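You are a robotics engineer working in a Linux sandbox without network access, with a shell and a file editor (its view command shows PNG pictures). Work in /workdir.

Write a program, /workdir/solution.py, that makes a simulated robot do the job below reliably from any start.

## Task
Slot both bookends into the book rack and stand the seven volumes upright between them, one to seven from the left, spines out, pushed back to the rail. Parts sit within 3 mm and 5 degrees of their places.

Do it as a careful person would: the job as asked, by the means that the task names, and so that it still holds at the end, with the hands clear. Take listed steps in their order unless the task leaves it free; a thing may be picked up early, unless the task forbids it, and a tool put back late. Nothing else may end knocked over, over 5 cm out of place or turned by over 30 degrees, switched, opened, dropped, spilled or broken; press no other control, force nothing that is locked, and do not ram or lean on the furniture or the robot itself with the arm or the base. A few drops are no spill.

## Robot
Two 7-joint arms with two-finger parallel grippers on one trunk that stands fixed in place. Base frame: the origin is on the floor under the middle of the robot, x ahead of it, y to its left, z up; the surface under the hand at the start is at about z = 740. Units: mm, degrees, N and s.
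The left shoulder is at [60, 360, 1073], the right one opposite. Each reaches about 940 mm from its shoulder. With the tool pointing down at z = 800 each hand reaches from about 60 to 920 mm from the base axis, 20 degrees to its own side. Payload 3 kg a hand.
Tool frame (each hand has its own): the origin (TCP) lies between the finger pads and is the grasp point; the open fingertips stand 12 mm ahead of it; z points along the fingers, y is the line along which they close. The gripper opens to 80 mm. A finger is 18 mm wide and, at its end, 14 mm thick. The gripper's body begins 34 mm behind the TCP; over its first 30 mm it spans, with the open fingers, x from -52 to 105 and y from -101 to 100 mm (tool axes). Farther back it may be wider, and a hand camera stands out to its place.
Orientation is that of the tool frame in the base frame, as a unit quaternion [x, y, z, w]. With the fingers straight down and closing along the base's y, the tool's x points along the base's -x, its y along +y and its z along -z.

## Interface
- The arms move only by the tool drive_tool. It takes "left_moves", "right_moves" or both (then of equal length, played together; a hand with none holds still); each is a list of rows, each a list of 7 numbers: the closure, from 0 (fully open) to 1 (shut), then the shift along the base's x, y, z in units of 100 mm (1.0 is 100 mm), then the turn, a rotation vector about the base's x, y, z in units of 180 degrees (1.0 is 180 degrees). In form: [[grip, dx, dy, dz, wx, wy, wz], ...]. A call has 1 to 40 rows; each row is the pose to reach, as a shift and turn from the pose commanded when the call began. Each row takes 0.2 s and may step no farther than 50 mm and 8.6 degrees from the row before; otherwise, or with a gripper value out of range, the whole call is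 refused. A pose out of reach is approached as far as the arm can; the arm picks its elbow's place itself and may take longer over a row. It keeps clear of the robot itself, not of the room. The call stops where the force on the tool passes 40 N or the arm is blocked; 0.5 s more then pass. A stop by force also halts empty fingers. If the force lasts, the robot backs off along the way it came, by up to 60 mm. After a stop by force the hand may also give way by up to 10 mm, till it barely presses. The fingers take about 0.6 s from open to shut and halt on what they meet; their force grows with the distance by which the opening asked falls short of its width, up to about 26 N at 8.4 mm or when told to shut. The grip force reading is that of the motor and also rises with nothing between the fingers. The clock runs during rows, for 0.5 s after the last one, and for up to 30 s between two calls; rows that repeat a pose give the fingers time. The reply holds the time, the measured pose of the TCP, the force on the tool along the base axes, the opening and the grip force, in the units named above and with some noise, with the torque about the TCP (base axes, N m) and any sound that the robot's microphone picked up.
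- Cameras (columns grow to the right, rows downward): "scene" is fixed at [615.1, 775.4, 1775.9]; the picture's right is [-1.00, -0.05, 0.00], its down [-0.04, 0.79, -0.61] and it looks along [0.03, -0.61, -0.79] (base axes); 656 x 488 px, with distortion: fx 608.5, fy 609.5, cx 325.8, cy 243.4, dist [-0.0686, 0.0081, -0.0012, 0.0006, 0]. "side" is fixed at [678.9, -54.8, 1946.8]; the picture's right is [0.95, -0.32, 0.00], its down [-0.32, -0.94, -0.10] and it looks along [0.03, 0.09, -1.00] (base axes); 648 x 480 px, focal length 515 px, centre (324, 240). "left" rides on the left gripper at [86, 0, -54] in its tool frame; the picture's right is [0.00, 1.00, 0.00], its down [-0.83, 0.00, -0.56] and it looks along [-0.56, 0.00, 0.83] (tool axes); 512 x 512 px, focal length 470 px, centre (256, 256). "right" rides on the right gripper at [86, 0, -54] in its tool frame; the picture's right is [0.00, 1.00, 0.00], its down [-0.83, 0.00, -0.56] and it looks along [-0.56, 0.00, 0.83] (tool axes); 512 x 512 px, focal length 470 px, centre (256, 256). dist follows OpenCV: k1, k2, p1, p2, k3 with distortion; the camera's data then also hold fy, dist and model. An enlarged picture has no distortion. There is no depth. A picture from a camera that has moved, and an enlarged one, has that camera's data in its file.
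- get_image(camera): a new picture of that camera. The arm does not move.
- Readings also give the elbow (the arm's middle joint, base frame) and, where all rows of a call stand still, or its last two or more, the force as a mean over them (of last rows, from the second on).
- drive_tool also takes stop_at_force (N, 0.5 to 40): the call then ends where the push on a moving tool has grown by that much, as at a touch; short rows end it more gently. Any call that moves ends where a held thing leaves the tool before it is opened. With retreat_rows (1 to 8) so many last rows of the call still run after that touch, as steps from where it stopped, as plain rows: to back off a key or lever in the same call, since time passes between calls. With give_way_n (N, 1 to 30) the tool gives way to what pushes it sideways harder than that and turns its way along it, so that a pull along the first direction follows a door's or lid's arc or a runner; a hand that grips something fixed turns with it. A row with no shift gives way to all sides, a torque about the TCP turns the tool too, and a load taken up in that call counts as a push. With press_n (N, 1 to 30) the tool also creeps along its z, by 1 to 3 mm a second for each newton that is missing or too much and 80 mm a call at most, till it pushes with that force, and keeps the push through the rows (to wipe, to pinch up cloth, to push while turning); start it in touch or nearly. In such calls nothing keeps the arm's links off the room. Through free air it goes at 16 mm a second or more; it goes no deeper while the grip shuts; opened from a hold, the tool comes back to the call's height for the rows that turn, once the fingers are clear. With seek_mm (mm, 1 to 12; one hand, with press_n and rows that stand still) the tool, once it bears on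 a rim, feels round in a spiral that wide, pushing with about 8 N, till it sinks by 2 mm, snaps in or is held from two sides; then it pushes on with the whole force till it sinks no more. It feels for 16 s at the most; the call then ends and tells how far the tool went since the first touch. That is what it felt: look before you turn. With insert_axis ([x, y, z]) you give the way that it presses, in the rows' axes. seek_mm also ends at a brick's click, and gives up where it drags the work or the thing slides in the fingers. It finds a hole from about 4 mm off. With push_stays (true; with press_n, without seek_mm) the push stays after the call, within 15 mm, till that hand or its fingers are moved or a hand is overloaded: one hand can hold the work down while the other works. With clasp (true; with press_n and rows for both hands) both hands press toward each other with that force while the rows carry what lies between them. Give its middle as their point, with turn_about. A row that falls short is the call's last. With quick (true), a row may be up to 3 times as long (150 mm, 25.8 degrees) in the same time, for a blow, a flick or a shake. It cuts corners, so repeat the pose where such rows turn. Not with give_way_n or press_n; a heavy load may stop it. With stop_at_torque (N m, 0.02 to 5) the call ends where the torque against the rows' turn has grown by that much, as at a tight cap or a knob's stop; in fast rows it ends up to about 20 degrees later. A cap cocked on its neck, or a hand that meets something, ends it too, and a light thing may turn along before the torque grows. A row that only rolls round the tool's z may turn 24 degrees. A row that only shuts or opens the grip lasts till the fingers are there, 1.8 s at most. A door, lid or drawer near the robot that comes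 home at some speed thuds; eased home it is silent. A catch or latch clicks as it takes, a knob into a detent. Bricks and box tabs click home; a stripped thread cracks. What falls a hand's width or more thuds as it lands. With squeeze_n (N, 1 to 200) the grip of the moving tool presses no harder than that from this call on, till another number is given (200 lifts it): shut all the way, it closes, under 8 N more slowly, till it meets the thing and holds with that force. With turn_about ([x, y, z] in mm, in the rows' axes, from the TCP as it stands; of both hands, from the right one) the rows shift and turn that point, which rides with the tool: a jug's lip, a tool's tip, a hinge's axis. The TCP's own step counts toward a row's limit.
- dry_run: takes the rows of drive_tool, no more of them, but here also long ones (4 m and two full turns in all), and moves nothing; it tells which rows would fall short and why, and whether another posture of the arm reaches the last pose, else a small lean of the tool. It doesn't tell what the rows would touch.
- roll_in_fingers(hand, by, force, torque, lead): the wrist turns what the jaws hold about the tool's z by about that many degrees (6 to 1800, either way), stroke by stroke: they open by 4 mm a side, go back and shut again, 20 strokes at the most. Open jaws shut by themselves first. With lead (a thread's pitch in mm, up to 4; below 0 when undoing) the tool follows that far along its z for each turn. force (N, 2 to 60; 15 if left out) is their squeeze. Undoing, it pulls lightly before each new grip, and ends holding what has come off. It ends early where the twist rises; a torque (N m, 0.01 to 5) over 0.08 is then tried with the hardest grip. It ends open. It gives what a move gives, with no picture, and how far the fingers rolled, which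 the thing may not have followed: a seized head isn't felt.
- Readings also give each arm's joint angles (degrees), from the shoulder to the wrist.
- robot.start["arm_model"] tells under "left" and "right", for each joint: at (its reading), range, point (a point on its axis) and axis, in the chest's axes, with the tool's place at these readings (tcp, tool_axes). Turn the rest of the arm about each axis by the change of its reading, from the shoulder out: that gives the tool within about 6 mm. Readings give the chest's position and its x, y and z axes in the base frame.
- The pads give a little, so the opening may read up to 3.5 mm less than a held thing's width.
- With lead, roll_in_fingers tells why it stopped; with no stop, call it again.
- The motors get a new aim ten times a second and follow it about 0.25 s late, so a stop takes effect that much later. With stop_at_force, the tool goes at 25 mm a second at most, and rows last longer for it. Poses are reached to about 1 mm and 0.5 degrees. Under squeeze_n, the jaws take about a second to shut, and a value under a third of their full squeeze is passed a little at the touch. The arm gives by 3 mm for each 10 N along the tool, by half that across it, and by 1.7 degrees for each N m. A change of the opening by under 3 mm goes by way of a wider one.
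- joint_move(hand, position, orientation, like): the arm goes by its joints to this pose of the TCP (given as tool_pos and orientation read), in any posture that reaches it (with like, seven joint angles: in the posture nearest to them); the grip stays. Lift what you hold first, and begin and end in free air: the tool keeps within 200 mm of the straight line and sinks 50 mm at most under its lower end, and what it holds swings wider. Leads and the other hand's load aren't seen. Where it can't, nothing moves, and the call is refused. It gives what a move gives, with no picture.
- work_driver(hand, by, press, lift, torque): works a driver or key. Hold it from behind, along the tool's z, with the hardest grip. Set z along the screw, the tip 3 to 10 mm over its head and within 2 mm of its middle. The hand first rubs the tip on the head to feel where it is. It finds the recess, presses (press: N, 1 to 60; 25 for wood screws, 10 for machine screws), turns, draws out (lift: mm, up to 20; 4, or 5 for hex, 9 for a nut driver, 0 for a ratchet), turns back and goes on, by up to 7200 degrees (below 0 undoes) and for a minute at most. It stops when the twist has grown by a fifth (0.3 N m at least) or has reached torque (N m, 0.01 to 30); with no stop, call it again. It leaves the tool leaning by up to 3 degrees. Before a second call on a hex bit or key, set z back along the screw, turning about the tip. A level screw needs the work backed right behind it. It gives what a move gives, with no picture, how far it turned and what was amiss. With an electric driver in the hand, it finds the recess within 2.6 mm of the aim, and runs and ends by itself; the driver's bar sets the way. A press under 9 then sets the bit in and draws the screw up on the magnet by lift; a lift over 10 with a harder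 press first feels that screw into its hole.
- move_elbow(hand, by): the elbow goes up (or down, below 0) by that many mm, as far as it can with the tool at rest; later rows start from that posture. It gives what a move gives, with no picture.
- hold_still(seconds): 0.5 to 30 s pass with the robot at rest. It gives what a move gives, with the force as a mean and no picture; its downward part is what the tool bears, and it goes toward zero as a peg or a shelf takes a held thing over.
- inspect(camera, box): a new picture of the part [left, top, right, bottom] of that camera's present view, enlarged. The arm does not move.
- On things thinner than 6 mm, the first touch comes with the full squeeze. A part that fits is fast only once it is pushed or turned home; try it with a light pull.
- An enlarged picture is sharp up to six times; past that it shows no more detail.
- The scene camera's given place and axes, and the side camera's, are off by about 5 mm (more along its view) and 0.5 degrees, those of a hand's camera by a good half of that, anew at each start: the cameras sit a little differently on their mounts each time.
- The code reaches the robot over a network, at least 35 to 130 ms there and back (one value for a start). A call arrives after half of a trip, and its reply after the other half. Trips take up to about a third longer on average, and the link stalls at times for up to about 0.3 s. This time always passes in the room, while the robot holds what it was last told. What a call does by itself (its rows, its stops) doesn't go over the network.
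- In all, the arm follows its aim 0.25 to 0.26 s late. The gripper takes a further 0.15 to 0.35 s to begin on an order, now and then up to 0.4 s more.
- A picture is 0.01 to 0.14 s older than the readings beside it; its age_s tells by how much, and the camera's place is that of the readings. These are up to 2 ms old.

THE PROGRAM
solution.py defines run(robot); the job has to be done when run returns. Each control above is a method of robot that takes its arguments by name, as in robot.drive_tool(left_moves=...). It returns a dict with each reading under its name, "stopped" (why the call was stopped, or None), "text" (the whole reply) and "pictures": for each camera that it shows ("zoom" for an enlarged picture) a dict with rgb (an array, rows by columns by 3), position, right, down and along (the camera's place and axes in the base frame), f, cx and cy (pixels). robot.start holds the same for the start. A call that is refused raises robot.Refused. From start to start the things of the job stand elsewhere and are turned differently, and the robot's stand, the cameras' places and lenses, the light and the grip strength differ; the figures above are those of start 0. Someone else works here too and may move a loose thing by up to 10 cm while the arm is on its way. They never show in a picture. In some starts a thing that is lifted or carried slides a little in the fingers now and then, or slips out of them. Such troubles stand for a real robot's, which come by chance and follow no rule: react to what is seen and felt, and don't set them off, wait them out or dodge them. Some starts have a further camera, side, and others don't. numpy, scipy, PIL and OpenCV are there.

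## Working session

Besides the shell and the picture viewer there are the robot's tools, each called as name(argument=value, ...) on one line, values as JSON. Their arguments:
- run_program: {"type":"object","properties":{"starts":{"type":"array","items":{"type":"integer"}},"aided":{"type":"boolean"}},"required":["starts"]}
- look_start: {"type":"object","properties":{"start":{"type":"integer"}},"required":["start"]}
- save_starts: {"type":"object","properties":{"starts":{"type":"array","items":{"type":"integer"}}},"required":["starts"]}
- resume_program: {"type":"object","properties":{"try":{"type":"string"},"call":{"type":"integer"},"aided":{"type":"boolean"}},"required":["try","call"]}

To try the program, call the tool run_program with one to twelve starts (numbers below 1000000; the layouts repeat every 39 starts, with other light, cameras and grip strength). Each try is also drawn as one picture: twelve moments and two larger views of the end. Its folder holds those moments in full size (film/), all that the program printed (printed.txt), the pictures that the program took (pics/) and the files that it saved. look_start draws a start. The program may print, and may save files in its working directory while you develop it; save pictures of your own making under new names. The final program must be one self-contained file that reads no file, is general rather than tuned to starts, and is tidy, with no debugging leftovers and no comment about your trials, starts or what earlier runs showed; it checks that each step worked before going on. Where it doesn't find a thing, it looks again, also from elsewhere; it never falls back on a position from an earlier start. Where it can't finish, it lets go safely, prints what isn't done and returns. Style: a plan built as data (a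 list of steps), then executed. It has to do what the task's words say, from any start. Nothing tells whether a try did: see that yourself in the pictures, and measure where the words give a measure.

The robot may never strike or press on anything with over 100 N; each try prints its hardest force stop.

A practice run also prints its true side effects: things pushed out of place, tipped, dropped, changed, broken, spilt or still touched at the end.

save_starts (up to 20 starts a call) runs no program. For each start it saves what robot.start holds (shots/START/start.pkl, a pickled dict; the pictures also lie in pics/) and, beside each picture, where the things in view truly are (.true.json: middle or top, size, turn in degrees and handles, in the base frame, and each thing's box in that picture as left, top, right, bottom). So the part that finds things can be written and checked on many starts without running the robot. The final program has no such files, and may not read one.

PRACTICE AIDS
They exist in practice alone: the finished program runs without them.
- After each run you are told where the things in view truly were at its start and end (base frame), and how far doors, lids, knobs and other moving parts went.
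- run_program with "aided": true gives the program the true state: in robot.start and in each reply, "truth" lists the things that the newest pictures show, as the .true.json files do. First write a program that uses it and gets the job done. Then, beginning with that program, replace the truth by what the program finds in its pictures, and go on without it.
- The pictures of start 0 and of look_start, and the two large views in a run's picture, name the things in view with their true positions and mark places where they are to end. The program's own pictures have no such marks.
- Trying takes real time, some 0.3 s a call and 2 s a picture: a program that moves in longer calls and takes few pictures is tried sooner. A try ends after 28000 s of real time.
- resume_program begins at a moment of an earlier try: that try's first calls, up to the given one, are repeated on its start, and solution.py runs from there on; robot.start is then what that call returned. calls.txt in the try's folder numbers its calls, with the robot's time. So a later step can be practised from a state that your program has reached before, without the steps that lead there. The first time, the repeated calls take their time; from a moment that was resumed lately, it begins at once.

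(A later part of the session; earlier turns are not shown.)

```bash
cd /workdir; cat src/10_head.py src/20_view.py src/30_rack.py
```

```text
"""Slots two bookends into a book rack and stands seven volumes between them.

The rack is first set down where both hands reach it. The volumes lie spine up, so
one hand lifts each by the spine and passes it to the other, which stands it on the
rack a little proud of the row and then pushes it back to the rail.

Frames (mm, degrees). Rack: origin on the table under its middle, x to the right as
seen from its front, y toward the rail, z up. Volume and bookend: origin in the middle,
x through the thickness, y from spine to fore-edge, z from foot to top.
"""
import itertools

import cv2
import numpy as np
from scipy.ndimage import gaussian_filter1d, maximum_filter
from scipy.optimize import least_squares
from scipy.spatial import ConvexHull, KDTree
from scipy.spatial.transform import Rotation

HANDS = ("left", "right")
SIDE = {"left": 1, "right": -1}
OTHER = {"left": "right", "right": "left"}

TABLE = 740.0
RACK_HALF = (115.0, 68.0)
DECK, RAIL_TOP, RAIL_FACE = 28.0, 68.0, 54.0
SLOT_X, SLOT_HALF, SLOT_DEPTH = 82.5, (1.7, 50.6), 20.0
RACK_BEVEL, SLOT_BEVEL = 1.2, 2.2
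HOLDER_FLOOR, HOLDER_PITCH = 8.0, 49.0
PLATE = np.array([2.0, 100.0, 165.0])
BOOK_DEPTH, BOOK_HEIGHT = 105.0, 150.0
THICKNESS = {1: 22.0, 2: 19.0, 3: 26.0, 4: 21.0, 5: 24.0, 6: 18.0, 7: 27.0}
COLOUR = {1: (165, 45, 45), 2: (215, 120, 45), 3: (210, 185, 45), 4: (55, 125, 70),
          5: (55, 145, 155), 6: (45, 85, 170), 7: (115, 75, 180)}


class Trouble(Exception):
    """A step did not work and could not be put right."""


# ---------------------------------------------------------------- poses

def shift(x=0.0, y=0.0, z=0.0):
    pose = np.eye(4)
    pose[:3, 3] = x, y, z
    return pose


def turn(axis, degrees):
    pose = np.eye(4)
    pose[:3, :3] = Rotation.from_euler(axis, degrees, degrees=True).as_matrix()
    return pose


def twist(six):
    """The pose given by a shift and a rotation vector; or many of them."""
    six = np.array(six, float)
    pose = np.tile(np.eye(4), six.shape[:-1] + (1, 1))
    pose[..., :3, 3] = six[..., :3]
    pose[..., :3, :3] = Rotation.from_rotvec(six[..., 3:], degrees=True).as_matrix()
    return pose


def on_table(x, y, yaw, z=TABLE):
    return shift(x, y, z) @ turn("z", yaw)


def yaw_of(pose):
    return np.degrees(np.arctan2(pose[1, 0], pose[0, 0]))


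def wrap(degrees):
    return (degrees + 180.0) % 360.0 - 180.0


def inverse(pose):
    return np.linalg.inv(pose)


def carry(pose, points):
    return np.asarray(points, float) @ pose[:3, :3].T + pose[:3, 3]


def difference(start, end):
    """Shift and rotation vector, in base axes, from one pose to another."""
    spin = Rotation.from_matrix(end[:3, :3] @ start[:3, :3].T).as_rotvec(degrees=True)
    return np.concatenate([end[:3, 3] - start[:3, 3], spin])


def moved(pose, six):
    """The pose after a shift and a turn about its own origin, in base axes."""
    out = twist(six)
    out[:3, :3] = out[:3, :3] @ pose[:3, :3]
    out[:3, 3] += pose[:3, 3]
    return out


def apart(a, b):
    six = difference(a, b)
    return np.linalg.norm(six[:3]), np.linalg.norm(six[3:])


def box(pose, size, centre=(0, 0, 0)):
    return pose @ shift(*centre), np.asarray(size, float) / 2


DOWN = turn("y", 180)


# ---------------------------------------------------------------- pictures

class View:
    """One picture with its camera. `mount` corrects the camera's given pose."""

    def __init__(self, picture, camera, mount=None, blockers=()):
        self.camera = camera
        self.rgb = np.asarray(picture["rgb"], np.float32)
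        axes = np.column_stack([picture["right"], picture["down"], picture["along"]])
        self.given = shift(*picture["position"])
        self.given[:3, :3] = Rotation.from_matrix(axes).as_matrix()
        self.focal = np.array([picture["f"], picture.get("fy", picture["f"])], float)
        self.centre = np.array([picture["cx"], picture["cy"]], float) - 0.5
        self.dist = picture.get("dist")
        self.blockers = list(blockers)
        self.correct(np.zeros(6) if mount is None else mount)

    def correct(self, mount):
        self.pose = self.given @ twist(mount)
        self.eye = self.pose[:3, 3]

    def project(self, points):
        local = (points - self.eye) @ self.pose[:3, :3]
        flat = local[..., :2] / np.maximum(local[..., 2:], 1e-3)
        if self.dist is not None:
            k1, k2, p1, p2, k3 = self.dist
            x, y = flat[..., 0], flat[..., 1]
            r = np.minimum(x * x + y * y, 1.0)
            s = 1 + r * (k1 + r * (k2 + r * k3))
            flat = np.stack([x * s + 2 * p1 * x * y + p2 * (r + 2 * x * x),
                             y * s + 2 * p2 * x * y + p1 * (r + 2 * y * y)], -1)
        return flat * self.focal + self.centre

    def sample(self, pixels, image=None):
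        pixels = np.clip(pixels, -9, 9999).astype(np.float32)
        return cv2.remap(self.rgb if image is None else image, pixels, None,
                         cv2.INTER_LINEAR, borderMode=cv2.BORDER_REPLICATE)

    def softened(self, blur, place):
        """The picture blurred by so many mm at that place's distance."""
        return cv2.GaussianBlur(self.rgb, None, blur * self.focal[0] / np.linalg.norm(place - self.eye))

    def inside(self, pixels, margin=2):
        limit = np.array(self.rgb.shape[1::-1]) - 1 - margin
        return ((pixels > margin) & (pixels < limit)).all(-1)

    def hidden(self, points, boxes, beyond=False):
        """Whether the sight line to each point (or on past it) meets one of the boxes."""
        hit = np.zeros(points.shape[:-1], bool)
        for pose, half in boxes:
            eye = (self.eye - pose[:3, 3]) @ pose[:3, :3]
            ray = (points - self.eye) @ pose[:3, :3]
            ray = np.where(np.abs(ray) < 1e-9, 1e-9, ray)
            a, b = (-half - eye) / ray, (half - eye) / ray
            enter, leave = np.minimum(a, b).max(-1), np.maximum(a, b).min(-1)
            hit |= (enter < leave) & (leave > 0) & (beyond | (enter < 1))
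        return hit

    def shows(self, points, boxes=(), margin=2):
        return (self.inside(self.project(points), margin)
                & ~self.hidden(points, self.blockers + list(boxes)))

    def plan(self, xs, ys, z):
        """The picture redrawn on a level grid, and which cells of it are in view."""
        grid = np.stack([*np.meshgrid(xs, ys, indexing="ij"), np.full((len(xs), len(ys)), z)], -1)
        return self.sample(self.project(grid)), self.shows(grid)


def finger_boxes(tool, opening):
    boxes = []
    for s in (1, -1):
        boxes.append(box(tool, (23, 19, 24), (0, s * (opening / 2 + 7.5), 2)))
        boxes.append(box(tool, (27, 29, 32), (0, s * (opening / 2 + 14), -24)))
    return boxes


def outline(view, pose, size, centre=(0, 0, 0), bevel=0.0, spacing=5.0):
    """Points on the outline of a box as the camera sees it, in the frame of `pose`,
    each with its edge's direction and the outward direction."""
    half, centre = np.asarray(size, float) / 2 - bevel, np.asarray(centre, float)
    eye = carry(inverse(pose), view.eye) - centre
    found = [np.zeros((0, 3, 3))]
    for k in range(3):
        i, j = (k + 1) % 3, (k + 2) % 3
        count = int((2 * half[k] - 3) // spacing)
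        for si, sj in itertools.product((1, -1), repeat=2):
            if count < 1 or (si * eye[i] > half[i]) == (sj * eye[j] > half[j]):
                continue
            corner, along = np.zeros(3), np.eye(3)[k]
            corner[i], corner[j] = si * half[i], sj * half[j]
            out = np.cross(along, eye - corner)
            out *= np.sign(out @ corner) / np.linalg.norm(out)
            steps = (np.arange(count) - (count - 1) / 2) * spacing
            points = centre + corner + bevel * out + steps[:, None] * along
            found.append(np.stack(np.broadcast_arrays(points, along, out), 1))
    return np.concatenate(found)


def find_edges(view, image, pose, marks, reach, least):
    """Looks across each outline point for the place where `image` falls off outward.
    Returns the points that have one, the pixel found and the direction of search."""
    if not len(marks):
        return np.zeros((0, 3)), np.zeros((0, 2)), np.zeros((0, 2))
    at, ahead, outside = (view.project(carry(pose, marks[:, 0] + step))
                          for step in (0, marks[:, 1], marks[:, 2]))
    along = (ahead - at) / np.maximum(np.linalg.norm(ahead - at, axis=1, keepdims=True), 1e-6)
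    normal = along[:, ::-1] * (1, -1)
    normal *= np.sign(((outside - at) * normal).sum(1, keepdims=True))
    offsets = np.arange(-reach - 1, reach + 1.01, 0.5)
    line = at[:, None] + offsets[:, None] * normal[:, None]
    profile = np.mean([view.sample(line + k * along[:, None], image) for k in (-2, -1, 0, 1, 2)], 0)
    fall = -2 * gaussian_filter1d(profile, 1.5, axis=1, order=1, mode="nearest")
    best = (fall * (1 - 0.5 * (offsets / (reach + 1)) ** 2))[:, 1:-1].argmax(1) + 1
    rows = np.arange(len(best))
    best = np.clip(best + np.argmax([fall[rows, best + k] for k in (-1, 0, 1)], 0) - 1, 1, len(offsets) - 2)
    a, b, c = (fall[rows, best + k] for k in (-1, 0, 1))
    place = offsets[best] + 0.25 * (a - c) / np.minimum(a - 2 * b + c, -1e-6)
    good = (b > least) & (b >= a) & (b >= c)
    return marks[good, 0], (at + place[:, None] * normal)[good], normal[good]


def edge_errors(view, pose, edges):
    points, pixels, normals = edges
    return ((view.project(carry(pose, points)) - pixels) * normals).sum(1)


def robust(errors, scale):
    """Errors reshaped so that their squares level off for outliers."""
    return np.sign(errors) * scale * np.sqrt(np.log1p((errors / scale) ** 2))


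# ---------------------------------------------------------------- seeing the rack

RACK_PARTS = [((2 * RACK_HALF[0], 2 * RACK_HALF[1], DECK), (0, 0, DECK / 2)),
              ((2 * RACK_HALF[0], RACK_HALF[1] - RAIL_FACE, RAIL_TOP),
               (0, (RACK_HALF[1] + RAIL_FACE) / 2, RAIL_TOP / 2))]


def rack_boxes(rack, shrink=0.0):
    return [box(rack, np.array(size) - 2 * shrink, centre) for size, centre in RACK_PARTS]


def rack_edges(view, rack, reach, others=()):
    """Edges found on the rack's outline and on the lips of its slots, and how many of
    each were looked for."""
    rim = np.concatenate([outline(view, rack, *part, bevel=RACK_BEVEL) for part in RACK_PARTS])
    rim = rim[rim[:, 0, 2] > 3]
    rim = rim[~view.hidden(carry(rack, rim[:, 0] + 1.5 * rim[:, 2]), rack_boxes(rack), beyond=True)]
    lips = []
    for s in (1, -1):
        inner, outer = SLOT_X - SLOT_HALF[0], SLOT_X + SLOT_HALF[0]
        for a, b in ((0, s * inner), (s * outer, s * RACK_HALF[0])):
            marks = outline(view, rack, (abs(b - a), 2 * SLOT_HALF[1] - 8, DECK),
                            ((a + b) / 2, 0, DECK / 2), SLOT_BEVEL)
            lips.append(marks[(np.abs(marks[:, 0, 0] - s * SLOT_X) < 4.5) & (marks[:, 1, 1] > 0.5)
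                              & (marks[:, 0, 2] > DECK - 4)])
    lips = np.concatenate(lips)
    red, green, blue = np.moveaxis(view.rgb, 2, 0)
    found, counts = [], []
    for marks, image in ((rim, red - blue), (lips, green)):
        marks = marks[view.shows(carry(rack, marks[:, 0]), [*others, *rack_boxes(rack, 1.5)], 4)]
        found.append(find_edges(view, image, rack, marks, reach, 2.5))
        counts.append(len(marks))
    return found, counts


def fit_rack(views, rack, reaches=(12, 6, 3), others=(), mounts=None):
    """Fits the rack's place to the pictures, and with `mounts` the hand cameras' poses too.
    Returns the pose and the shares of outline and of slot lips that were confirmed."""
    names = sorted({view.camera for view in views} & set(mounts or ()))
    spread = np.tile([2, 2, 2, 0.3, 0.3, 0.3], len(names))
    start = [rack[0, 3], rack[1, 3], yaw_of(rack)]
    x = np.concatenate([start, *[mounts[name] for name in names]])

    def errors(x):
        for k, name in enumerate(names):
            for view in views:
                if view.camera == name:
                    view.correct(x[3 + 6 * k:9 + 6 * k])
        return [np.concatenate([edge_errors(view, on_table(*x[:3]), edges[kind])
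                                for view, (edges, _) in zip(views, seen)]) for kind in (0, 1)]

    for reach in reaches:
        seen = [rack_edges(view, on_table(*x[:3]), reach, others) for view in views]
        x = least_squares(lambda x: np.concatenate([robust(np.concatenate(errors(x)), reach / 6),
                                                    x[3:] / spread, (x[:3] - start) * 0.02]), x).x
    asked = np.sum([counts for _, counts in seen], 0)
    shares = [(np.abs(e) < 1.5).sum() / max(n, 12) for e, n in zip(errors(x), asked)]
    for k, name in enumerate(names):
        mounts[name] = x[3 + 6 * k:9 + 6 * k]
    return on_table(*x[:3]), shares



def rack_guesses(view, count=3, cell=5.0):
    """The places, best first, where the picture has a rack-sized patch of light wood."""
    xs, ys = np.arange(150, 1200, cell), np.arange(-600, 600, cell)
    plan, shown = view.plan(xs, ys, TABLE + DECK + 8)
    hue, saturation, value = np.moveaxis(cv2.cvtColor(plan / 255, cv2.COLOR_RGB2HSV), 2, 0)
    wood = (np.abs(hue - 34) < 15) & (saturation > 0.2) & (saturation < 0.8) & shown
    if wood.sum() < 150:
        return []
    wood = wood * np.clip(value / np.percentile(value[wood], 75), 0, 1)
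    evidence = ((wood - 0.3) * shown).astype(np.float32)
    u, v = np.meshgrid(*[np.arange(-32, 33) * cell] * 2, indexing="ij")
    yaws, scores = np.arange(0, 180, 6), []
    for yaw in np.radians(yaws):
        beyond = np.maximum(np.abs(u * np.cos(yaw) + v * np.sin(yaw)) - RACK_HALF[0],
                            np.abs(v * np.cos(yaw) - u * np.sin(yaw)) - RACK_HALF[1])
        kernel = (beyond < 0) - 1.5 * ((beyond > 8) & (beyond < 28))
        scores.append(cv2.filter2D(evidence, -1, kernel, borderType=cv2.BORDER_CONSTANT))
    best, which = np.max(scores, 0), np.argmax(scores, 0)
    peaks = np.argwhere((best == maximum_filter(best, 21)) & (best > 250))
    peaks = sorted(peaks, key=lambda p: -best[tuple(p)])[:count]
    return [on_table(xs[i], ys[j], yaws[which[i, j]]) for i, j in peaks]


def spot_rack(view, others=()):
    """The rack's pose if the picture shows it beyond doubt, else None."""
    for guess in rack_guesses(view):
        fits = [fit_rack([view], guess @ turn("z", flip), (24, 12, 6, 3), others) for flip in (0, 180)]
        rack, (rim, lips) = max(fits, key=lambda fit: sum(fit[1]))
        if rim > 0.7 and lips > 0.5:
            return rack
    return None
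```

```bash
cd /workdir; cat src/40_parts.py src/50_reach.py
```

```text
# ---------------------------------------------------------------- seeing volumes and bookends

LYING = turn("z", -90) @ turn("x", -90)
SPINE_LEVEL = TABLE + HOLDER_FLOOR + BOOK_DEPTH


class Pattern:
    """What a flat face looks like: points in its thing's frame, each with a colour.
    It holds no detail finer than `blur` mm."""

    def __init__(self, points, colours, blur):
        self.points, self.colours, self.blur = points, np.asarray(colours, np.float32), blur

    def likeness(self, view, image, poses, keep):
        """For each pose, how well the picture correlates with the pattern once its whites
        are made neutral. The mean hue counts for less than the markings."""
        placed = self.points[keep] @ poses[:, :3, :3].transpose(0, 2, 1) + poses[:, None, :3, 3]
        both = np.concatenate([self.colours[None, keep], view.sample(view.project(placed), image)])
        whiteness = both[0].min(1) ** 4
        both /= (whiteness @ both)[:, None] / whiteness.sum() + 1
        mean = both.mean(1, keepdims=True)
        both = (both - 0.5 * (mean + mean.mean(2, keepdims=True))).reshape(len(both), -1)
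        both /= np.linalg.norm(both, axis=1, keepdims=True) + 1e-6
        return both[1:] @ both[0]

    def align(self, view, pose, ranges, others=()):
        """The pose that fits the picture best, and how well (1 is perfectly). `ranges` tells
        how far it may be shifted along, and turned about, each of its own axes."""
        placed, ranges = carry(pose, self.points), np.asarray(ranges, float)
        keep = view.shows(placed, others)
        if keep.mean() < 0.2:
            return pose, 0.0
        few = keep & (np.random.default_rng(0).random(len(keep)) < 400 / keep.sum())
        offsets = np.array(list(itertools.product(
            *[np.linspace(-r, r, 2 * int(np.ceil(r / 2)) + 1) for r in ranges])))
        image = view.softened(1.5, placed[keep].mean(0))
        scores = np.concatenate([self.likeness(view, image, pose @ twist(part), few)
                                 for part in np.array_split(offsets, len(offsets) // 2000 + 1)])
        best, step = offsets[scores.argmax()], 1.0
        keep &= view.shows(carry(pose @ twist(best), self.points), others)
        image = view.softened(self.blur, placed[keep].mean(0))
        moves = np.array(list(itertools.product(*[(0, -1, 1) if r else (0,) for r in ranges])))
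        while step > 0.05:
            tried = np.clip(best + step * moves, -1.5 * ranges, 1.5 * ranges)
            scores = self.likeness(view, image, pose @ twist(tried), keep)
            best, step = tried[scores.argmax()], step if scores.max() > scores[0] + 1e-5 else step / 2
        return pose @ twist(best), float(scores.max())


def spine_points(number, length):
    down, across = np.mgrid[:length, :int(THICKNESS[number])].reshape(2, -1) + 0.5
    return np.column_stack([across - THICKNESS[number] / 2, np.full(len(down), -BOOK_DEPTH / 2),
                            BOOK_HEIGHT / 2 - down])


def sketched_spine(number):
    """A drawing of a volume's spine: its colour, its numbered label and its title."""
    middle = int(2 * THICKNESS[number])
    image = np.full((440, 2 * middle, 3), COLOUR[number], np.float32)
    image[30:135, 6:-6] = 220
    digit = np.zeros((160, 160), np.uint8)
    cv2.putText(digit, str(number), (30, 120), cv2.FONT_HERSHEY_SIMPLEX, 3, 1, 12)
    digit = cv2.dilate(digit, np.ones((3, 11), np.uint8))
    left, top, across, down = cv2.boundingRect(digit)
    half = 14 if number == 1 else 20
    digit = cv2.resize(digit[top:top + down, left:left + across], (2 * half, 76))
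    image[44:120, middle - half:middle + half][digit > 0] = 25
    ink = 25 if sum(COLOUR[number]) > 420 else 220
    for top, cover in ((163, 0.4), (224, 0.45), (284, 0.55), (345, 0.6)):
        letter = image[top:top + 46, middle - 22:middle + 22]
        letter += cover * (ink - letter)
    image = cv2.resize(cv2.GaussianBlur(image, None, 5), None, fx=0.25, fy=0.25, interpolation=cv2.INTER_AREA)
    return Pattern(spine_points(number, len(image)), image.reshape(-1, 3), 1.3)


def photographed_spine(view, number, book):
    points = spine_points(number, int(BOOK_HEIGHT))
    points = points[view.shows(carry(book, points))]
    placed = carry(book, points)
    return Pattern(points, view.sample(view.project(placed)[None], view.softened(0.5, placed.mean(0)))[0], 0.5)


def digit_marks(view, count=50, cell=1.5):
    """The places, at the height of a lying volume's spine, that are dark on a white ground."""
    xs, ys = np.arange(150, 1100, cell), np.arange(-700, 700, cell)
    plan, shown = view.plan(xs, ys, SPINE_LEVEL)
    disc = cv2.getStructuringElement(cv2.MORPH_ELLIPSE, (9, 9))
    marks = cv2.GaussianBlur(cv2.morphologyEx(plan.min(2) * shown, cv2.MORPH_BLACKHAT, disc), None, 4 / cell)
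    peaks = np.argwhere((marks == maximum_filter(marks, 7)) & (marks > 8) & shown)
    return [(xs[i], ys[j], SPINE_LEVEL) for i, j in sorted(peaks, key=lambda p: -marks[tuple(p)])[:count]]


def spot_volumes(view):
    """The poses of the volumes that the picture shows lying spine up, by number."""
    spines = {number: sketched_spine(number) for number in THICKNESS}
    around = np.array([turn("z", heading) @ LYING @ shift(0, BOOK_DEPTH / 2, down - BOOK_HEIGHT / 2)
                       for heading in range(0, 360, 5) for down in (17, 21.5)])
    matches = []
    for mark in digit_marks(view):
        poses, image = shift(*mark) @ around, view.softened(1.5, mark)
        rough = {n: spine.likeness(view, image, poses, slice(None, None, 17)) for n, spine in spines.items()}
        for number in sorted(rough, key=lambda n: -rough[n].max())[:2]:
            if rough[number].max() > 0.55:
                book, score = spines[number].align(view, poses[rough[number].argmax()], (2, 0, 4, 0, 4, 0))
                if score > 0.78 and view.shows(carry(book, spines[number].points)).mean() > 0.8:
                    matches.append((score, number, book))
    found = {}
    for score, number, book in sorted(matches, key=lambda match: -match[0]):
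        if number not in found and all(apart(book, other[0])[0] > 30 for other in found.values()):
            found[number] = book, score
    return found


def plate_outline():
    """Points on a bookend's outline, above the part that a slot hides, and their outward directions."""
    top, marks = PLATE[2] / 2, []
    for s in (1, -1):
        marks += [(s * 50, z, s, 0) for z in np.arange(top - 132, top - 15, 6)]
        marks += [(s * 20, z, -s, 0) for z in np.arange(top - 132, top - 73, 6)]
        marks += [(s * y, top, 0, 1) for y in np.arange(2, 35, 4)]
        for a in np.radians(np.arange(8, 90, 15)):
            y, z = s * np.cos(a), np.sin(a)
            marks += [(s * 35 + 15 * y, top - 15 + 15 * z, y, z), (20 * y, top - 73 + 20 * z, -y, -z)]
    marks = np.insert(np.array(marks, float), (0, 2), 0, axis=1)
    return marks[:, :3], marks[:, 3:]


def fit_bookend(view, guess, across, along, others=()):
    """The pose of a standing bookend near the guess, and how clearly its outline shows."""
    points, outward = plate_outline()
    keep = view.shows(carry(guess, points), others)
    if keep.mean() < 0.4:
        return guess, 0.0
    points, outward = points[keep], outward[keep]
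    at, beyond = (view.project(carry(guess, points + step)) for step in (0, outward))
    beside = view.project(carry(guess, points + np.cross(outward, (1, 0, 0)))) - at
    normal = beside[:, ::-1] * (1, -1) / np.linalg.norm(beside, axis=1, keepdims=True)
    normal *= np.sign(((beyond - at) * normal).sum(1, keepdims=True))
    image, foot = cv2.GaussianBlur(view.rgb, None, 1.0), shift(z=SLOT_DEPTH / 2 - PLATE[2] / 2)

    def best_of(shifts, slides, leans):
        offsets = np.array([(x, y, 0, 0, lean, 0) for x in shifts for y in slides for lean in leans])
        poses = guess @ foot @ twist(offsets) @ inverse(foot)
        face = np.sign(carry(inverse(guess), view.eye)[0]) * np.array([PLATE[0] / 2, 0, 0])
        pixels = view.project((points + face) @ poses[:, :3, :3].transpose(0, 2, 1) + poses[:, None, :3, 3])
        outer, inner, deeper = (view.sample(pixels + step * normal, image) for step in (3, -3, -7))
        scores = (np.minimum(np.linalg.norm(outer - inner, axis=2), 40)
                  - np.minimum(np.linalg.norm(deeper - inner, axis=2), 40)
                  - 0.2 * np.ptp(inner, axis=2)).mean(1)
        return offsets[scores.argmax()], poses[scores.argmax()], float(scores.max())

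    rough, _, _ = best_of(np.arange(-across, across + 0.1), np.arange(-along, along + 0.1), np.arange(-3, 3.1))
    fine = np.linspace(-1, 1, 9)
    return best_of(rough[0] + min(across, 1) * fine, rough[1] + min(along, 1) * fine, rough[4] + fine)[1:]


def plate_tip():
    """How the near edge of a held bookend ends against the deck, drawn on the plane of its foot."""
    x, y = np.mgrid[-7:7.1:0.5, -9:12.1:0.5]
    dark = cv2.GaussianBlur(np.float32((np.abs(x) < 1.1) & (y > 0)), None, 0.8).reshape(-1, 1)
    points = np.column_stack([x.ravel(), y.ravel() - PLATE[1] / 2, np.full(x.size, -PLATE[2] / 2)])
    return Pattern(points, dark * (45, 45, 45) + (1 - dark) * (180, 145, 95), 0.3)


# ---------------------------------------------------------------- where the hands can go

FRONT = turn("z", 90) @ DOWN
BY_SPINE = shift(0, 10 - BOOK_DEPTH / 2, 0) @ turn("x", 90) @ FRONT
BY_TOP = shift(0, 12.5 - BOOK_DEPTH / 2, BOOK_HEIGHT / 2 - 12) @ FRONT
BY_EDGE = shift(0, -25, PLATE[2] / 2 - 15) @ FRONT
PROUD = -66.0
OVER_ROW, OVER_HOLDERS = BOOK_HEIGHT + 8, SPINE_LEVEL - TABLE + 12


def shoulder(hand):
    return np.array([60.0, SIDE[hand] * 360.0, 1073.0])


def wrist_angles(hand, tools):
    """How far each tool is turned about the vertical, counted so that no way between two
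    such angles passes the wrist's stop; and the angle midway between the stops."""
    ahead = tools[..., :3, 3] - shoulder(hand)
    middle = np.degrees(np.arctan2(ahead[..., 1], ahead[..., 0])) - SIDE[hand] * 45
    spin = tools @ DOWN
    angle = np.degrees(np.arctan2(spin[..., 1, 0] - spin[..., 0, 1], spin[..., 0, 0] + spin[..., 1, 1]))
    return middle + wrap(angle - middle), middle


def spare_reach(hand, tools):
    """How far each tool pose is inside the arm's reach (mm) and the wrist's range (half degrees)."""
    axis = tools[..., :3, 2]
    wrist = tools[..., :3, 3] - 207 * axis - shoulder(hand)
    along = (wrist * axis).sum(-1)
    across = np.sqrt(np.maximum((wrist * wrist).sum(-1) - along ** 2, 0))
    angle, middle = wrist_angles(hand, tools)
    return np.minimum(719 - np.hypot(along, across - 88), 2 * (176 - np.abs(angle - middle)))


def grid_points(*blocks, spacing=22.0):
    """Points that fill boxes, each given by its least and greatest corner."""
    return np.concatenate([list(itertools.product(*[
        np.linspace(a, b, int(np.ceil((b - a) / spacing)) + 1) for a, b in zip(*block)])) for block in blocks])


HAND_BODY = grid_points(((-25, -101, -34), (25, 101, -34)), ((-52, -15, -43), (-30, 15, -43)),
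                        ((-52, -15, -85), (-52, 15, -85)), ((44, -20, -45), (110, 20, -45)),
                        ((-55, -40, -130), (55, 40, -130)))
FINGERS = grid_points(((-12, -48, -22), (12, 48, -22)), ((-9, -36, 12), (9, 36, 12)))
RACK_FOOT = grid_points(*[((-115, y, 5), (115, y, 5)) for y in (-68, 68)],
                        *[((x, -68, 5), (x, 68, 5)) for x in (-115, 115)], spacing=15)


def clearance(poses, points, boxes):
    """For each pose, the least distance from its points to any of the boxes."""
    least = np.full(len(poses), 999.0)
    for pose, half in boxes:
        local = inverse(pose) @ poses
        beyond = np.abs(points @ local[:, :3, :3].transpose(0, 2, 1) + local[:, None, :3, 3]) - half
        least = np.minimum(least, np.linalg.norm(np.maximum(beyond, 0), axis=2).min(1))
    return least


def volume_size(number):
    return np.array([THICKNESS[number], BOOK_DEPTH, BOOK_HEIGHT])


def volume_place(number):
    """Where a volume belongs in the rack's frame, with the slack shared evenly."""
    inner = SLOT_X - PLATE[0] / 2
    gap = (2 * inner - sum(THICKNESS.values())) / (len(THICKNESS) + 1)
    x = number * gap + sum(THICKNESS[n] for n in range(1, number)) + THICKNESS[number] / 2 - inner
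    return shift(x, RAIL_FACE - BOOK_DEPTH / 2, DECK + BOOK_HEIGHT / 2)


def bookend_place(end):
    return shift(end * SLOT_X, 0, DECK - SLOT_DEPTH + PLATE[2] / 2)


def nearer_hand(pose):
    return min(HANDS, key=lambda hand: np.linalg.norm(pose[:3, 3] - shoulder(hand)))


def rail_grip(x, lean, cant, flip):
    """A grip on the rail in the rack's frame; the tool may lean along it and cant across it."""
    y = (RAIL_FACE + RACK_HALF[1]) / 2 - 5 * np.sin(np.radians(cant))
    z = RAIL_TOP - (7 if cant else 13 if lean else 16)
    return shift(x, y, z) @ turn("x", cant) @ turn("y", lean) @ turn("z", flip) @ DOWN


class RackPlanner:
    """Finds where the rack should stand so that both hands reach it, and how to get it there."""

    def __init__(self, volumes, bookends, rack):
        self.volumes = volumes
        self.tall = ([box(pose, volume_size(n)) for n, pose in volumes.items()]
                     + [box(pose, PLATE) for pose in bookends])
        self.holders = [box(on_table(*pose[:2, 3], yaw_of(pose)), (HOLDER_PITCH + 5, 160, 60))
                        for pose in (*volumes.values(), *bookends)]
        corners = [carry(pose, half * (x, y, 0))[:2] for pose, half in self.holders + rack_boxes(rack)
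                   for x in (1, -1) for y in (1, -1)]
        front = min(x for x, _ in corners) - 15
        self.known_free = corners + [(front, y) for _, y in corners]

    def room(self, racks, overhang=22):
        """The room around each rack pose: to the holders, and to the edge of the ground known to be free."""
        hull = ConvexHull(self.known_free).equations
        corners = (racks @ np.array([(x * 115, y * 68, 0, 1) for x in (1, -1) for y in (1, -1)]).T)[:, :2]
        inside = overhang - (hull[:, :2] @ corners + hull[:, 2:]).max((1, 2))
        room = np.zeros(len(racks))
        room[inside > 0] = clearance(racks[inside > 0], RACK_FOOT, self.holders)
        return np.minimum(room, 10 + inside)

    def working_reach(self, racks):
        """The spare reach for the farthest of the moves that fill the rack."""
        spare = [spare_reach(OTHER[nearer_hand(pose)], racks @ volume_place(n) @ shift(5, -27, OVER_ROW) @ BY_TOP)
                 for n, pose in self.volumes.items()]
        ends = [[spare_reach(hand, racks @ bookend_place(end * SIDE[hand]) @ shift(z=OVER_HOLDERS) @ BY_EDGE)
                 for hand in HANDS] for end in (1, -1)]
        return np.min(spare + [np.min(ends, 1).max(0)], 0)

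    def well_placed(self, racks, spare=5):
        return (self.working_reach(racks) > spare) & (racks[:, 1, 0] < 0.1)

    def grip_margin(self, hand, racks, grip):
        """Positive where the hand can take that grip without touching anything else."""
        tools = racks @ grip
        margin = np.min([spare_reach(hand, pose) for pose in (tools, tools @ shift(z=-45))], 0) - 4
        if clearance(grip[None], HAND_BODY, rack_boxes(np.eye(4)) + [box(shift(z=-50), (2e3, 2e3, 100))])[0] < 5:
            return np.full(len(racks), -99.0)
        room = clearance(tools[margin > 0], np.vstack([HAND_BODY, FINGERS]), self.tall)
        margin[margin > 0] = np.minimum(margin[margin > 0], 3 * (room - 7))
        return margin

    def goals(self, rack):
        """Good places for the rack, and the merit of each."""
        goals = twist([(x, y, TABLE, 0, 0, yaw) for x in range(300, 850, 10)
                       for y in range(-240, 241, 5) for yaw in range(-185, 6, 5)])
        goals = goals[self.well_placed(goals)]
        room = self.room(goals)
        goals, room = goals[room > 5], room[room > 5]
        merit = (10 * np.sqrt(np.minimum(room, 25)) + 7 * np.sqrt(np.minimum(self.working_reach(goals), 50))
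                 - 30 * goals[:, 1, 0] - 0.05 * np.linalg.norm(goals[:, :3, 3] - rack[:3, 3], axis=1))
        best = np.argsort(-merit)[:3000]
        return goals[best], merit[best]

    def landings(self, goals, merit):
        """For each grip that can carry the rack level: the best goal where it can let go."""
        found = []
        for hand, lean, flip in itertools.product(HANDS, (0, 12, -12, 23, -23), (0, 180)):
            grip = rail_grip(0, lean, 0, flip)
            margin = np.minimum(self.grip_margin(hand, goals, grip),
                                spare_reach(hand, goals @ shift(z=OVER_HOLDERS) @ grip) - 4)
            score = merit + np.minimum(margin, 20) - 0.4 * abs(lean) - 999 * (margin <= 0)
            if (margin > 0).any():
                found.append((score.max(), hand, grip, goals[score.argmax()]))
        return found

    def moves(self, rack):
        """Ways to move the rack, best first: hand, grip, the rack's poses, and whether it is lifted."""
        goals, merit = self.goals(rack)
        landings = self.landings(goals, merit)
        ways = [(score + min(margin, 20), hand, grip, [goal], True) for score, hand, grip, goal in landings
                for margin in self.grip_margin(hand, rack[None], grip) if margin > 0]
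        if not ways and len(goals):
            ways = self.tows(rack, goals, landings)
        return [way[1:] for way in sorted(ways, key=lambda way: -way[0])]

    def tows(self, rack, goals, landings):
        """Ways to drag the rack to where it can be used or lifted, or else toward a goal."""
        ways, ends = [], np.array([(-80, 0, 0, 1), (80, 0, 0, 1)]).T
        nearest = KDTree((goals @ ends).reshape(len(goals), -1))
        for x, y in itertools.product((-100, -55, 0, 55, 100), (RAIL_FACE + 7, 5)):
            paths = np.array([towed(rack, (x, y), heading) for heading in range(0, 360, 10)])
            racks, shape = paths.reshape(-1, 4, 4), paths.shape[:2]
            free = self.room(racks, 30) > min(self.room(rack[None], 30)[0] - 1, 6)
            lift = np.max([self.grip_margin(hand, racks, grip) for _, hand, grip, _ in landings]
                          + [np.zeros(len(racks))], 0)
            gain = np.where(self.well_placed(racks), 60 + np.minimum(self.working_reach(racks), 40),
                            np.where(lift > 5, 20 + np.minimum(lift, 30), 0)) - np.arange(len(racks)) % shape[1]
            gain = gain - 0.2 * nearest.query((racks @ ends).reshape(len(racks), -1))[0] - 15 * (y < RAIL_FACE)
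            cants = (0, 12, 22, 32) if y > RAIL_FACE else (0,)
            for hand, lean, cant, flip in itertools.product(HANDS, range(-45, 46, 15), cants, (0, 180)):
                grip = rail_grip(x, lean, cant, flip)
                start = self.grip_margin(hand, rack[None], grip)[0]
                if start > 0:
                    held = np.cumprod((free & (self.grip_margin(hand, racks, grip) > 0)).reshape(shape), 1)
                    score = gain + min(start, 10) - 1.5 * cant - 0.1 * abs(lean) - 999 * (held.ravel() == 0)
                    path, step = divmod(score.argmax(), shape[1])
                    if held.any():
                        ways.append((score.max(), hand, grip, paths[path, :step + 1], False))
        return ways


def towed(rack, point, heading, step=15.0, count=14, gyration=110.0):
    """The poses that the rack passes, sliding freely, when a point of it is drawn along a line."""
    pull, poses = step * np.array([np.cos(np.radians(heading)), np.sin(np.radians(heading))]), []
    for _ in range(count):
        lever = rack[:2, :2] @ (-point[1], point[0]) / gyration
        slide = np.linalg.solve(np.eye(2) + np.outer(lever, lever), pull)
        rack = moved(rack, [*slide, 0, 0, 0, np.degrees(lever @ slide / gyration)])
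        poses.append(rack)
    return poses
```

```bash
cd /workdir; cat dev/exp_base.py dev/lib.py dev/truth.py dev/sheet.py dev/t_plan.py dev/t_end.py dev/t_close.py dev/t_cal.py dev/lay.py; ls runs runs/009_start40; python dev/lay.py
```

```text
import numpy as np, pickle
from scipy.spatial.transform import Rotation as Rot
np.set_printoptions(precision=2,suppress=True)
def Rz(d): return Rot.from_euler('z',d,degrees=True).as_matrix()
def Ry(d): return Rot.from_euler('y',d,degrees=True).as_matrix()
def Rx(d): return Rot.from_euler('x',d,degrees=True).as_matrix()
DOWN=np.diag([-1.,1,-1])
def find(truth,name): return [t for t in truth if t['name']==name]
class B:
    def __init__(s,robot):
        s.r=robot; s.last=robot.start; s.g={'left':0.,'right':0.}
    def pose(s,h):
        return np.array(s.last[h+'_tool_pos']),Rot.from_quat(s.last[h+'_orientation']).as_matrix()
    def extra(s):
        return [x for x in s.last['text'].split('\n') if not x.startswith(('left_','right_','clock','chest','left joints','right joints'))]
    def move(s,h,p=None,R=None,g=None,step=40,ang=8,hold=0,q=False,**kw):
        p0,R0=s.pose(h)
        p=p0 if p is None else np.array(p,float); R=R0 if R is None else R
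        if g is not None: s.g[h]=g
        w=Rot.from_matrix(R@R0.T).as_rotvec(degrees=True); d=p-p0
        n=int(max(1,np.ceil(np.linalg.norm(d)/step),np.ceil(np.linalg.norm(w)/ang)))
        rows=[[s.g[h],*(d*k/n/100),*(w*k/n/180)] for k in range(1,n+1)]
        rows+= [rows[-1]]*hold
        s.last=l=s.r.drive_tool(**{h+'_moves':rows},**kw)
        p1,R1=s.pose(h)
        if not q or l['stopped']: print(h[0],p,'err',p1-p,Rot.from_matrix(R1@R.T).as_rotvec(degrees=True),'F',l[h+'_ft_force'],'T',l[h+'_torque'],'w',l[h+'_gripper_width'],[e[:90] for e in s.extra()])
        return l
    def fine(s,h,p,R,n=3,**kw):
        for i in range(n): s.move(h,p,R,hold=1,q=i<n-1,**kw)
    def pic(s,cam,name,box=None):
        r=s.r.get_image(camera=cam) if box is None else s.r.inspect(camera=cam,box=box)
        p=list(r['pictures'].values())[0]
        pickle.dump((p,r.get('truth')),open(name+'.pkl','wb'))
        return r
    def still(s,h,t=2):
        r=s.r.hold_still(seconds=t); s.last=r; print('   still',r[h+'_tool_pos'],r[h+'_ft_force'],r[h+'_torque'],r[h+'_gripper_width'])
    def truth(s,name,cam='scene'):
        return [{k:v for k,v in t.items() if k in('centre','yaw','tilt','foot_top_z')} for t in find(s.r.get_image(camera=cam)['truth'],name)]
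import glob,pickle,sys
src=''.join(open(f).read() for f in sorted(glob.glob('/workdir/src/*.py')))
exec(compile(src,'src','exec'))
np.set_printoptions(precision=2,suppress=True,linewidth=170)
from PIL import Image
CAM_IN_TOOL=shift(86,0,-54); CAM_IN_TOOL[:3,:3]=np.array([[0,1,0],[-.8277,0,-.5611],[-.5611,0,.8277]]).T
def ld(f,hand,mount=None,opening=80):
    p,T=pickle.load(open(f,'rb')); v=View(p,hand,mount); v.blockers=finger_boxes(v.given@inverse(CAM_IN_TOOL),opening); return v,T
def tr(T,name): return [t for t in T if t['name']==name][0]
import json,glob,pickle,numpy as np
def load(s):
    th={}
    for f in glob.glob(f'/workdir/shots/{s}/pics/*.true.json'):
        for t in json.load(open(f))['things']:
            n=t['name']
            if n=='slot-in bookend': n+=' L' if t['centre'][1]>0 else ' R'
            th[n]=t
    return th,pickle.load(open(f'/workdir/shots/{s}/start.pkl','rb'))
import sys,pickle,numpy as np,cv2
from PIL import Image
d=sys.argv[1]; names=sys.argv[3:]; cols=int(sys.argv[2])
ims=[]
for n in names:
    im=np.array(Image.open(f'{d}/{n}').convert('RGB')) if n.endswith(('.png','.jpg')) else pickle.load(open(f'{d}/{n}.pkl','rb'))[0]['rgb']
    ims.append(cv2.resize(im,(512,512)))
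while len(ims)%cols: ims.append(np.zeros_like(ims[0]))
Image.fromarray(np.vstack([np.hstack(ims[i:i+cols]) for i in range(0,len(ims),cols)])).save('/workdir/pics/a.png')
exec(open('/workdir/dev/lib.py').read())
sys.path.insert(0,'dev'); from truth import load
import time
N={'red':1,'orange':2,'yellow':3,'green':4,'teal':5,'blue':6,'purple':7}
def f(r): return '(%4d %4d %4d)'%(r[0,3],r[1,3],yaw_of(r))
def g(h,G): return '%s x%d axis %s'%(h[0],G[0,3],G[:2,2])
for s in (map(int,sys.argv[1:]) if sys.argv[1:] else range(39)):
    t,_=load(s); r=t['book rack']; R=on_table(*r['centre'][:2],r['yaw'])
    V={N[k.split()[0]]:on_table(*v['centre'][:2],v['yaw']+90,800.5)@LYING for k,v in t.items() if 'volume' in k}
    E=[on_table(*v['centre'][:2],v['yaw'],830.5) for k,v in t.items() if 'bookend' in k]
    P=RackPlanner(V,E,R); o='%2d '%s+f(R); t0=time.time()
    for k in range(5):
        if P.well_placed(R[None])[0]: o+=' OK reach %d room %d'%(P.working_reach(R[None])[0],P.room(R[None])[0]); break
        T=P.moves(R)
        if not T: o+=' STUCK'; break
        h,G,path,lift=T[0]; R=path[-1]; o+=(' lift ' if lift else ' TOW %d '%(15*len(path)))+g(h,G)+f(R)
    print(o,'%.0fs'%(time.time()-t0),flush=True)
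exec(open('/workdir/dev/lib.py').read())
import time
M=pickle.load(open('dev/mounts009.pkl','rb'))
for s in M:
  for h in HANDS:
    v,T=ld(f'runs/009_start{s}/end_{h}.pkl',h)
    t=[t for t in T if 'bookend' in t['name'] and t['centre'][1]*SIDE[h]>0][0]
    b=on_table(*t['centre'][:2],t['yaw'],830.5); t0=time.time()
    p,sc=fit_bookend(v,b@shift(5,-4),12,12); t1=time.time()-t0
    v.correct(M[s][h]); p2,sc2=fit_bookend(v,b@shift(5,-4),12,12)
    print(s,h,'%.1f'%sc,carry(inverse(b)@p,[0,0,70]),'cal %.1f'%sc2,carry(inverse(b)@p2,[0,0,70]),'lean %.1f'%difference(np.eye(4),inverse(b)@p2)[4],'wrong %.1f %.1f'%(fit_bookend(v,b@shift(-SIDE[h]*45,0),12,12)[1],fit_bookend(v,b@shift(SIDE[h]*50,0),12,12)[1]),'%.1fs'%t1)
exec(open('/workdir/dev/lib.py').read())
M=pickle.load(open('dev/mounts009.pkl','rb'))
N={'red':1,'orange':2,'yellow':3,'green':4,'teal':5,'blue':6,'purple':7}
for s in M:
  o=[]
  for n,(f,h) in {1:('red','right'),2:('orange','left'),3:('yellow','right'),4:('red','right'),5:('orange','left'),6:('red','right'),7:('purple','left')}.items():
    v,T=ld(f'runs/009_start{s}/book_{f}.pkl',h,M[s][h],40)
    t=[t for t in T if 'volume' in t['name'] and N[t['name'].split()[0]]==n][0]
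    b=on_table(*t['centre'][:2],t['yaw']+90,800.5)@LYING
    b2,sc=sketched_spine(n).align(v,b,(8,0,8,0,4,0)); d=difference(np.eye(4),inverse(b)@b2)
    o.append('%.2f/%.2f(%.1f %.1f)'%(sc,max(sketched_spine(m).align(v,b,(2,0,2,0,2,0))[1] for m in range(1,8) if m!=n),d[0],d[2]))
  print(s,*o)
exec(open('/workdir/dev/lib.py').read())
import time,collections
acc=collections.defaultdict(list); M={}
for s in (40,45,50,53,56,62,72,77):
    vs=[]
    for h in HANDS:
        for k in range(3):
            v,T=ld(f'runs/009_start{s}/rack_{h}{k}.pkl',h); vs.append(v)
    t=tr(T,'book rack'); r0=on_table(*t['centre'][:2],t['yaw']); t0=time.time()
    m={h:np.zeros(6) for h in HANDS}
    r,sh=fit_rack(vs,r0,(10,5,3,2),mounts=m); M[s]=m
    E=[]
    for v in vs:
        ed,c=rack_edges(v,r,2)
        for kind in (0,1):
            e=edge_errors(v,r,ed[kind]); E+=list(e)
            for P,ee in zip(ed[kind][0],e):
                mm=ee*np.linalg.norm(carry(r,P)-v.eye)/470
                key=('lip','in' if abs(P[0])<SLOT_X else 'out') if kind else ('end' if abs(P[0])>113.2 else '', 'front' if P[1]<-66 else 'back' if P[1]>66 else 'railface' if 53<P[1]<55.5 and P[2]>30 else '', 'deck' if 26<P[2]<28.1 else 'top' if P[2]>66 else '')
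                acc[key].append(mm)
    print(s,difference(r0,r)[[0,1,5]],np.array(sh),m['left'],m['right'],'med %.2f'%np.median(np.abs(E)),'%.1fs'%(time.time()-t0))
for k,v in sorted(acc.items()):
    if len(v)>30: print(k,len(v),'model outside by %.2f mm, mad %.2f'%(np.median(v),np.median(np.abs(v-np.median(v)))))
pickle.dump(M,open('dev/mounts009.pkl','wb'))
import sys; sys.path.insert(0,'/workdir/dev')
from truth import load
import numpy as np
for s in range(39):
    t,st=load(s)
    def f(n):
        if n not in t: return '      --       '
        return '(%4d %4d %4d)'%(*t[n]['centre'][:2],t[n]['yaw'])
    print('%2d'%s,'rack',f('book rack'),'purple',f('purple volume'),'endL',f('slot-in bookend L'),'yellow',f('yellow volume'),'endR',f('slot-in bookend R'),'side' if 'side' in st['pictures'] else '')
runs:
002_start1
004_start32
005_start32
006_start32
007_start32
008_start32
009_start40
009_start45
009_start50
009_start53
009_start56
009_start62
009_start72
009_start77
010_start32
011_start32

runs/009_start40:
book_orange.pkl
book_purple.pkl
book_red.pkl
book_yellow.pkl
calls.txt
end2_left.pkl
end2_right.pkl
end_left.pkl
end_right.pkl
film
film.png
pics
printed.txt
rack_left0.pkl
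rack_left1.pkl
rack_left2.pkl
rack_right0.pkl
rack_right1.pkl
rack_right2.pkl
solution.py
survey_left.pkl
survey_right.pkl
 0 rack ( 796   62   36) purple ( 810  276  -64) endL ( 745  410  -64) yellow ( 657 -122  -97) endR ( 634 -319  -97) side
 1 rack ( 805   46  123) purple ( 716  236  -85) endL ( 703  384  -85) yellow ( 650 -155 -101) endR ( 611 -349 -101) side
 2 rack ( 781  -63  118) purple ( 583  134  -87) endL ( 575  283  -87) yellow ( 527 -178  -81) endR ( 559 -374  -81) side
 3 rack ( 752  -52   79) purple ( 520   68  -91) endL ( 524  217  -91) yellow ( 592 -282 -103) endR ( 549 -475 -103) side
 4 rack ( 805   61 -174) purple ( 682  240  -89) endL ( 680  389  -89) yellow ( 666 -201  -84) endR ( 688 -398  -84) side
 5 rack ( 839   56   20) purple ( 727  205  -88) endL ( 722  353  -88) yellow ( 697 -140  -86) endR ( 711 -337  -86) side
 6 rack ( 825   20   -1) purple ( 714  170  -79) endL ( 686  316  -79) yellow ( 678 -109 -100) endR ( 646 -304 -100) side
 7 rack ( 757    9  -92) purple ( 689  181  -87) endL ( 681  329  -87) yellow ( 592 -199  -81) endR ( 624 -394  -81) side
 8 rack ( 760   68  150) purple ( 813  251  -76) endL ( 777  395  -76) yellow ( 752 -121 -107) endR ( 694 -310 -107) side
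 9 rack ( 616   15  135) purple ( 548  231  -89) endL ( 545  380  -89) yellow ( 502 -185  -82) endR ( 528 -381  -82) side
10 rack ( 716  -90 -123) purple ( 575  119  -78) endL ( 544  264  -78) yellow ( 592 -297 -109) endR ( 528 -484 -109) side
11 rack ( 813  -41  152) purple ( 768  137  -89) endL ( 766  286  -89) yellow ( 789 -279  -89) endR ( 791 -477  -89) side
12 rack ( 841   40 -115) purple ( 658  237  -98) endL ( 679  384  -98) yellow ( 686 -169 -102) endR ( 647 -363 -102) side
13 rack ( 751   82  -43) purple ( 674  278  -75) endL ( 635  422  -75) yellow ( 562 -138  -89) endR ( 565 -336  -89) side
14 rack ( 871 -127  -91) purple ( 648   -7 -106) endL ( 689  137 -106) yellow ( 660 -295  -78) endR ( 703 -489  -78) side
15 rack ( 657  -51 -177) purple ( 540  116  -85) endL ( 527  265  -85) yellow ( 602 -271 -113) endR ( 523 -453 -113) side
16 rack ( 833   83 -108) purple ( 821  282  -79) endL ( 792  428  -79) yellow ( 675 -101  -87) endR ( 684 -299  -87) side
17 rack ( 435  -12   -3) purple ( 489  178 -120) endL ( 562  308 -120) yellow ( 348 -206  -98) endR ( 322 -402  -98) side
18 rack ( 776  -69  146) purple ( 770  100  -89) endL ( 768  249  -89) yellow ( 718 -261  -99) endR ( 687 -457  -99) side
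19 rack ( 856  -11   53) purple ( 690  190  -87) endL ( 682  339  -87) yellow ( 647 -216  -77) endR ( 692 -409  -77) side
20 rack ( 808  -58  -84) purple ( 730  118  -87) endL ( 723  267  -87) yellow ( 694 -249 -109) endR ( 631 -437 -109) side
21 rack ( 799  -79  163) purple ( 707  130 -108) endL ( 754  271 -108) yellow ( 625 -243  -82) endR ( 654 -439  -82) side
22 rack ( 829   -6  100) purple ( 784  178  -94) endL ( 795  326  -94) yellow ( 713 -227  -91) endR ( 709 -425  -91) side
23 rack ( 814   38  -96) purple ( 719  219  -93) endL ( 727  367  -93) yellow ( 801 -147  -95) endR ( 786 -344  -95) side
24 rack ( 805  -54 -124) purple ( 677  140  -92) endL ( 682  288  -92) yellow ( 676 -274  -82) endR ( 704 -470  -82) side
25 rack ( 717   88 -168) purple ( 656  266 -103) endL ( 691  411 -103) yellow ( 532  -78  -80) endR ( 565 -274  -80) side
26 rack ( 697  -42  -91) purple ( 677  183  -81) endL ( 654  330  -81) yellow ( 607 -216  -80) endR ( 643 -411  -80) side
27 rack ( 820    7 -173) purple ( 683  173 -115) endL ( 745  308 -115) yellow ( 684 -202  -80) endR ( 719 -396  -80) side
28 rack ( 673  -46  -96) purple ( 573  163  -65) endL ( 510  297  -65) yellow ( 470 -181  -88) endR ( 477 -378  -88) side
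29 rack ( 820  -20  117) purple ( 813  187  -92) endL ( 817  336  -92) yellow ( 692 -225  -95) endR ( 673 -423  -95) side
30 rack ( 712  -32   -5) purple ( 639  118 -111) endL ( 692  258 -111) yellow ( 629 -220  -86) endR ( 642 -418  -86) side
31 rack ( 659  -98  -22) purple ( 752   74  -74) endL ( 712  218  -74) yellow ( 564 -291  -80) endR ( 598 -486  -80) side
32 rack ( 663  -57  -90) purple ( 668  175  -84) endL ( 651  323  -84) yellow ( 590 -240  -95) endR ( 574 -438  -95) side
33 rack ( 704   44  160) purple ( 730  200  -95) endL ( 744  348  -95) yellow ( 705 -102  -90) endR ( 707 -300  -90) side
34 rack ( 834   25  -80) purple ( 753  221  -91) endL ( 755  370  -91) yellow ( 734 -192  -94) endR ( 722 -390  -94) side
35 rack ( 864   21   71) purple ( 753  224  -73) endL ( 710  366  -73) yellow ( 634 -184  -76) endR ( 680 -377  -76) side
36 rack ( 756  -26 -163) purple ( 525  116  -88) endL ( 520  265  -88) yellow ( 565 -232  -88) endR ( 573 -430  -88) side
37 rack ( 724  -51   87) purple ( 742  140  -87) endL ( 735  289  -87) yellow ( 704 -268  -95) endR ( 686 -465  -95) side
38 rack ( 860  -77 -177) purple ( 800  116 -105) endL ( 839  259 -105) yellow ( 686 -289  -74) endR ( 740 -479  -74) side
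```

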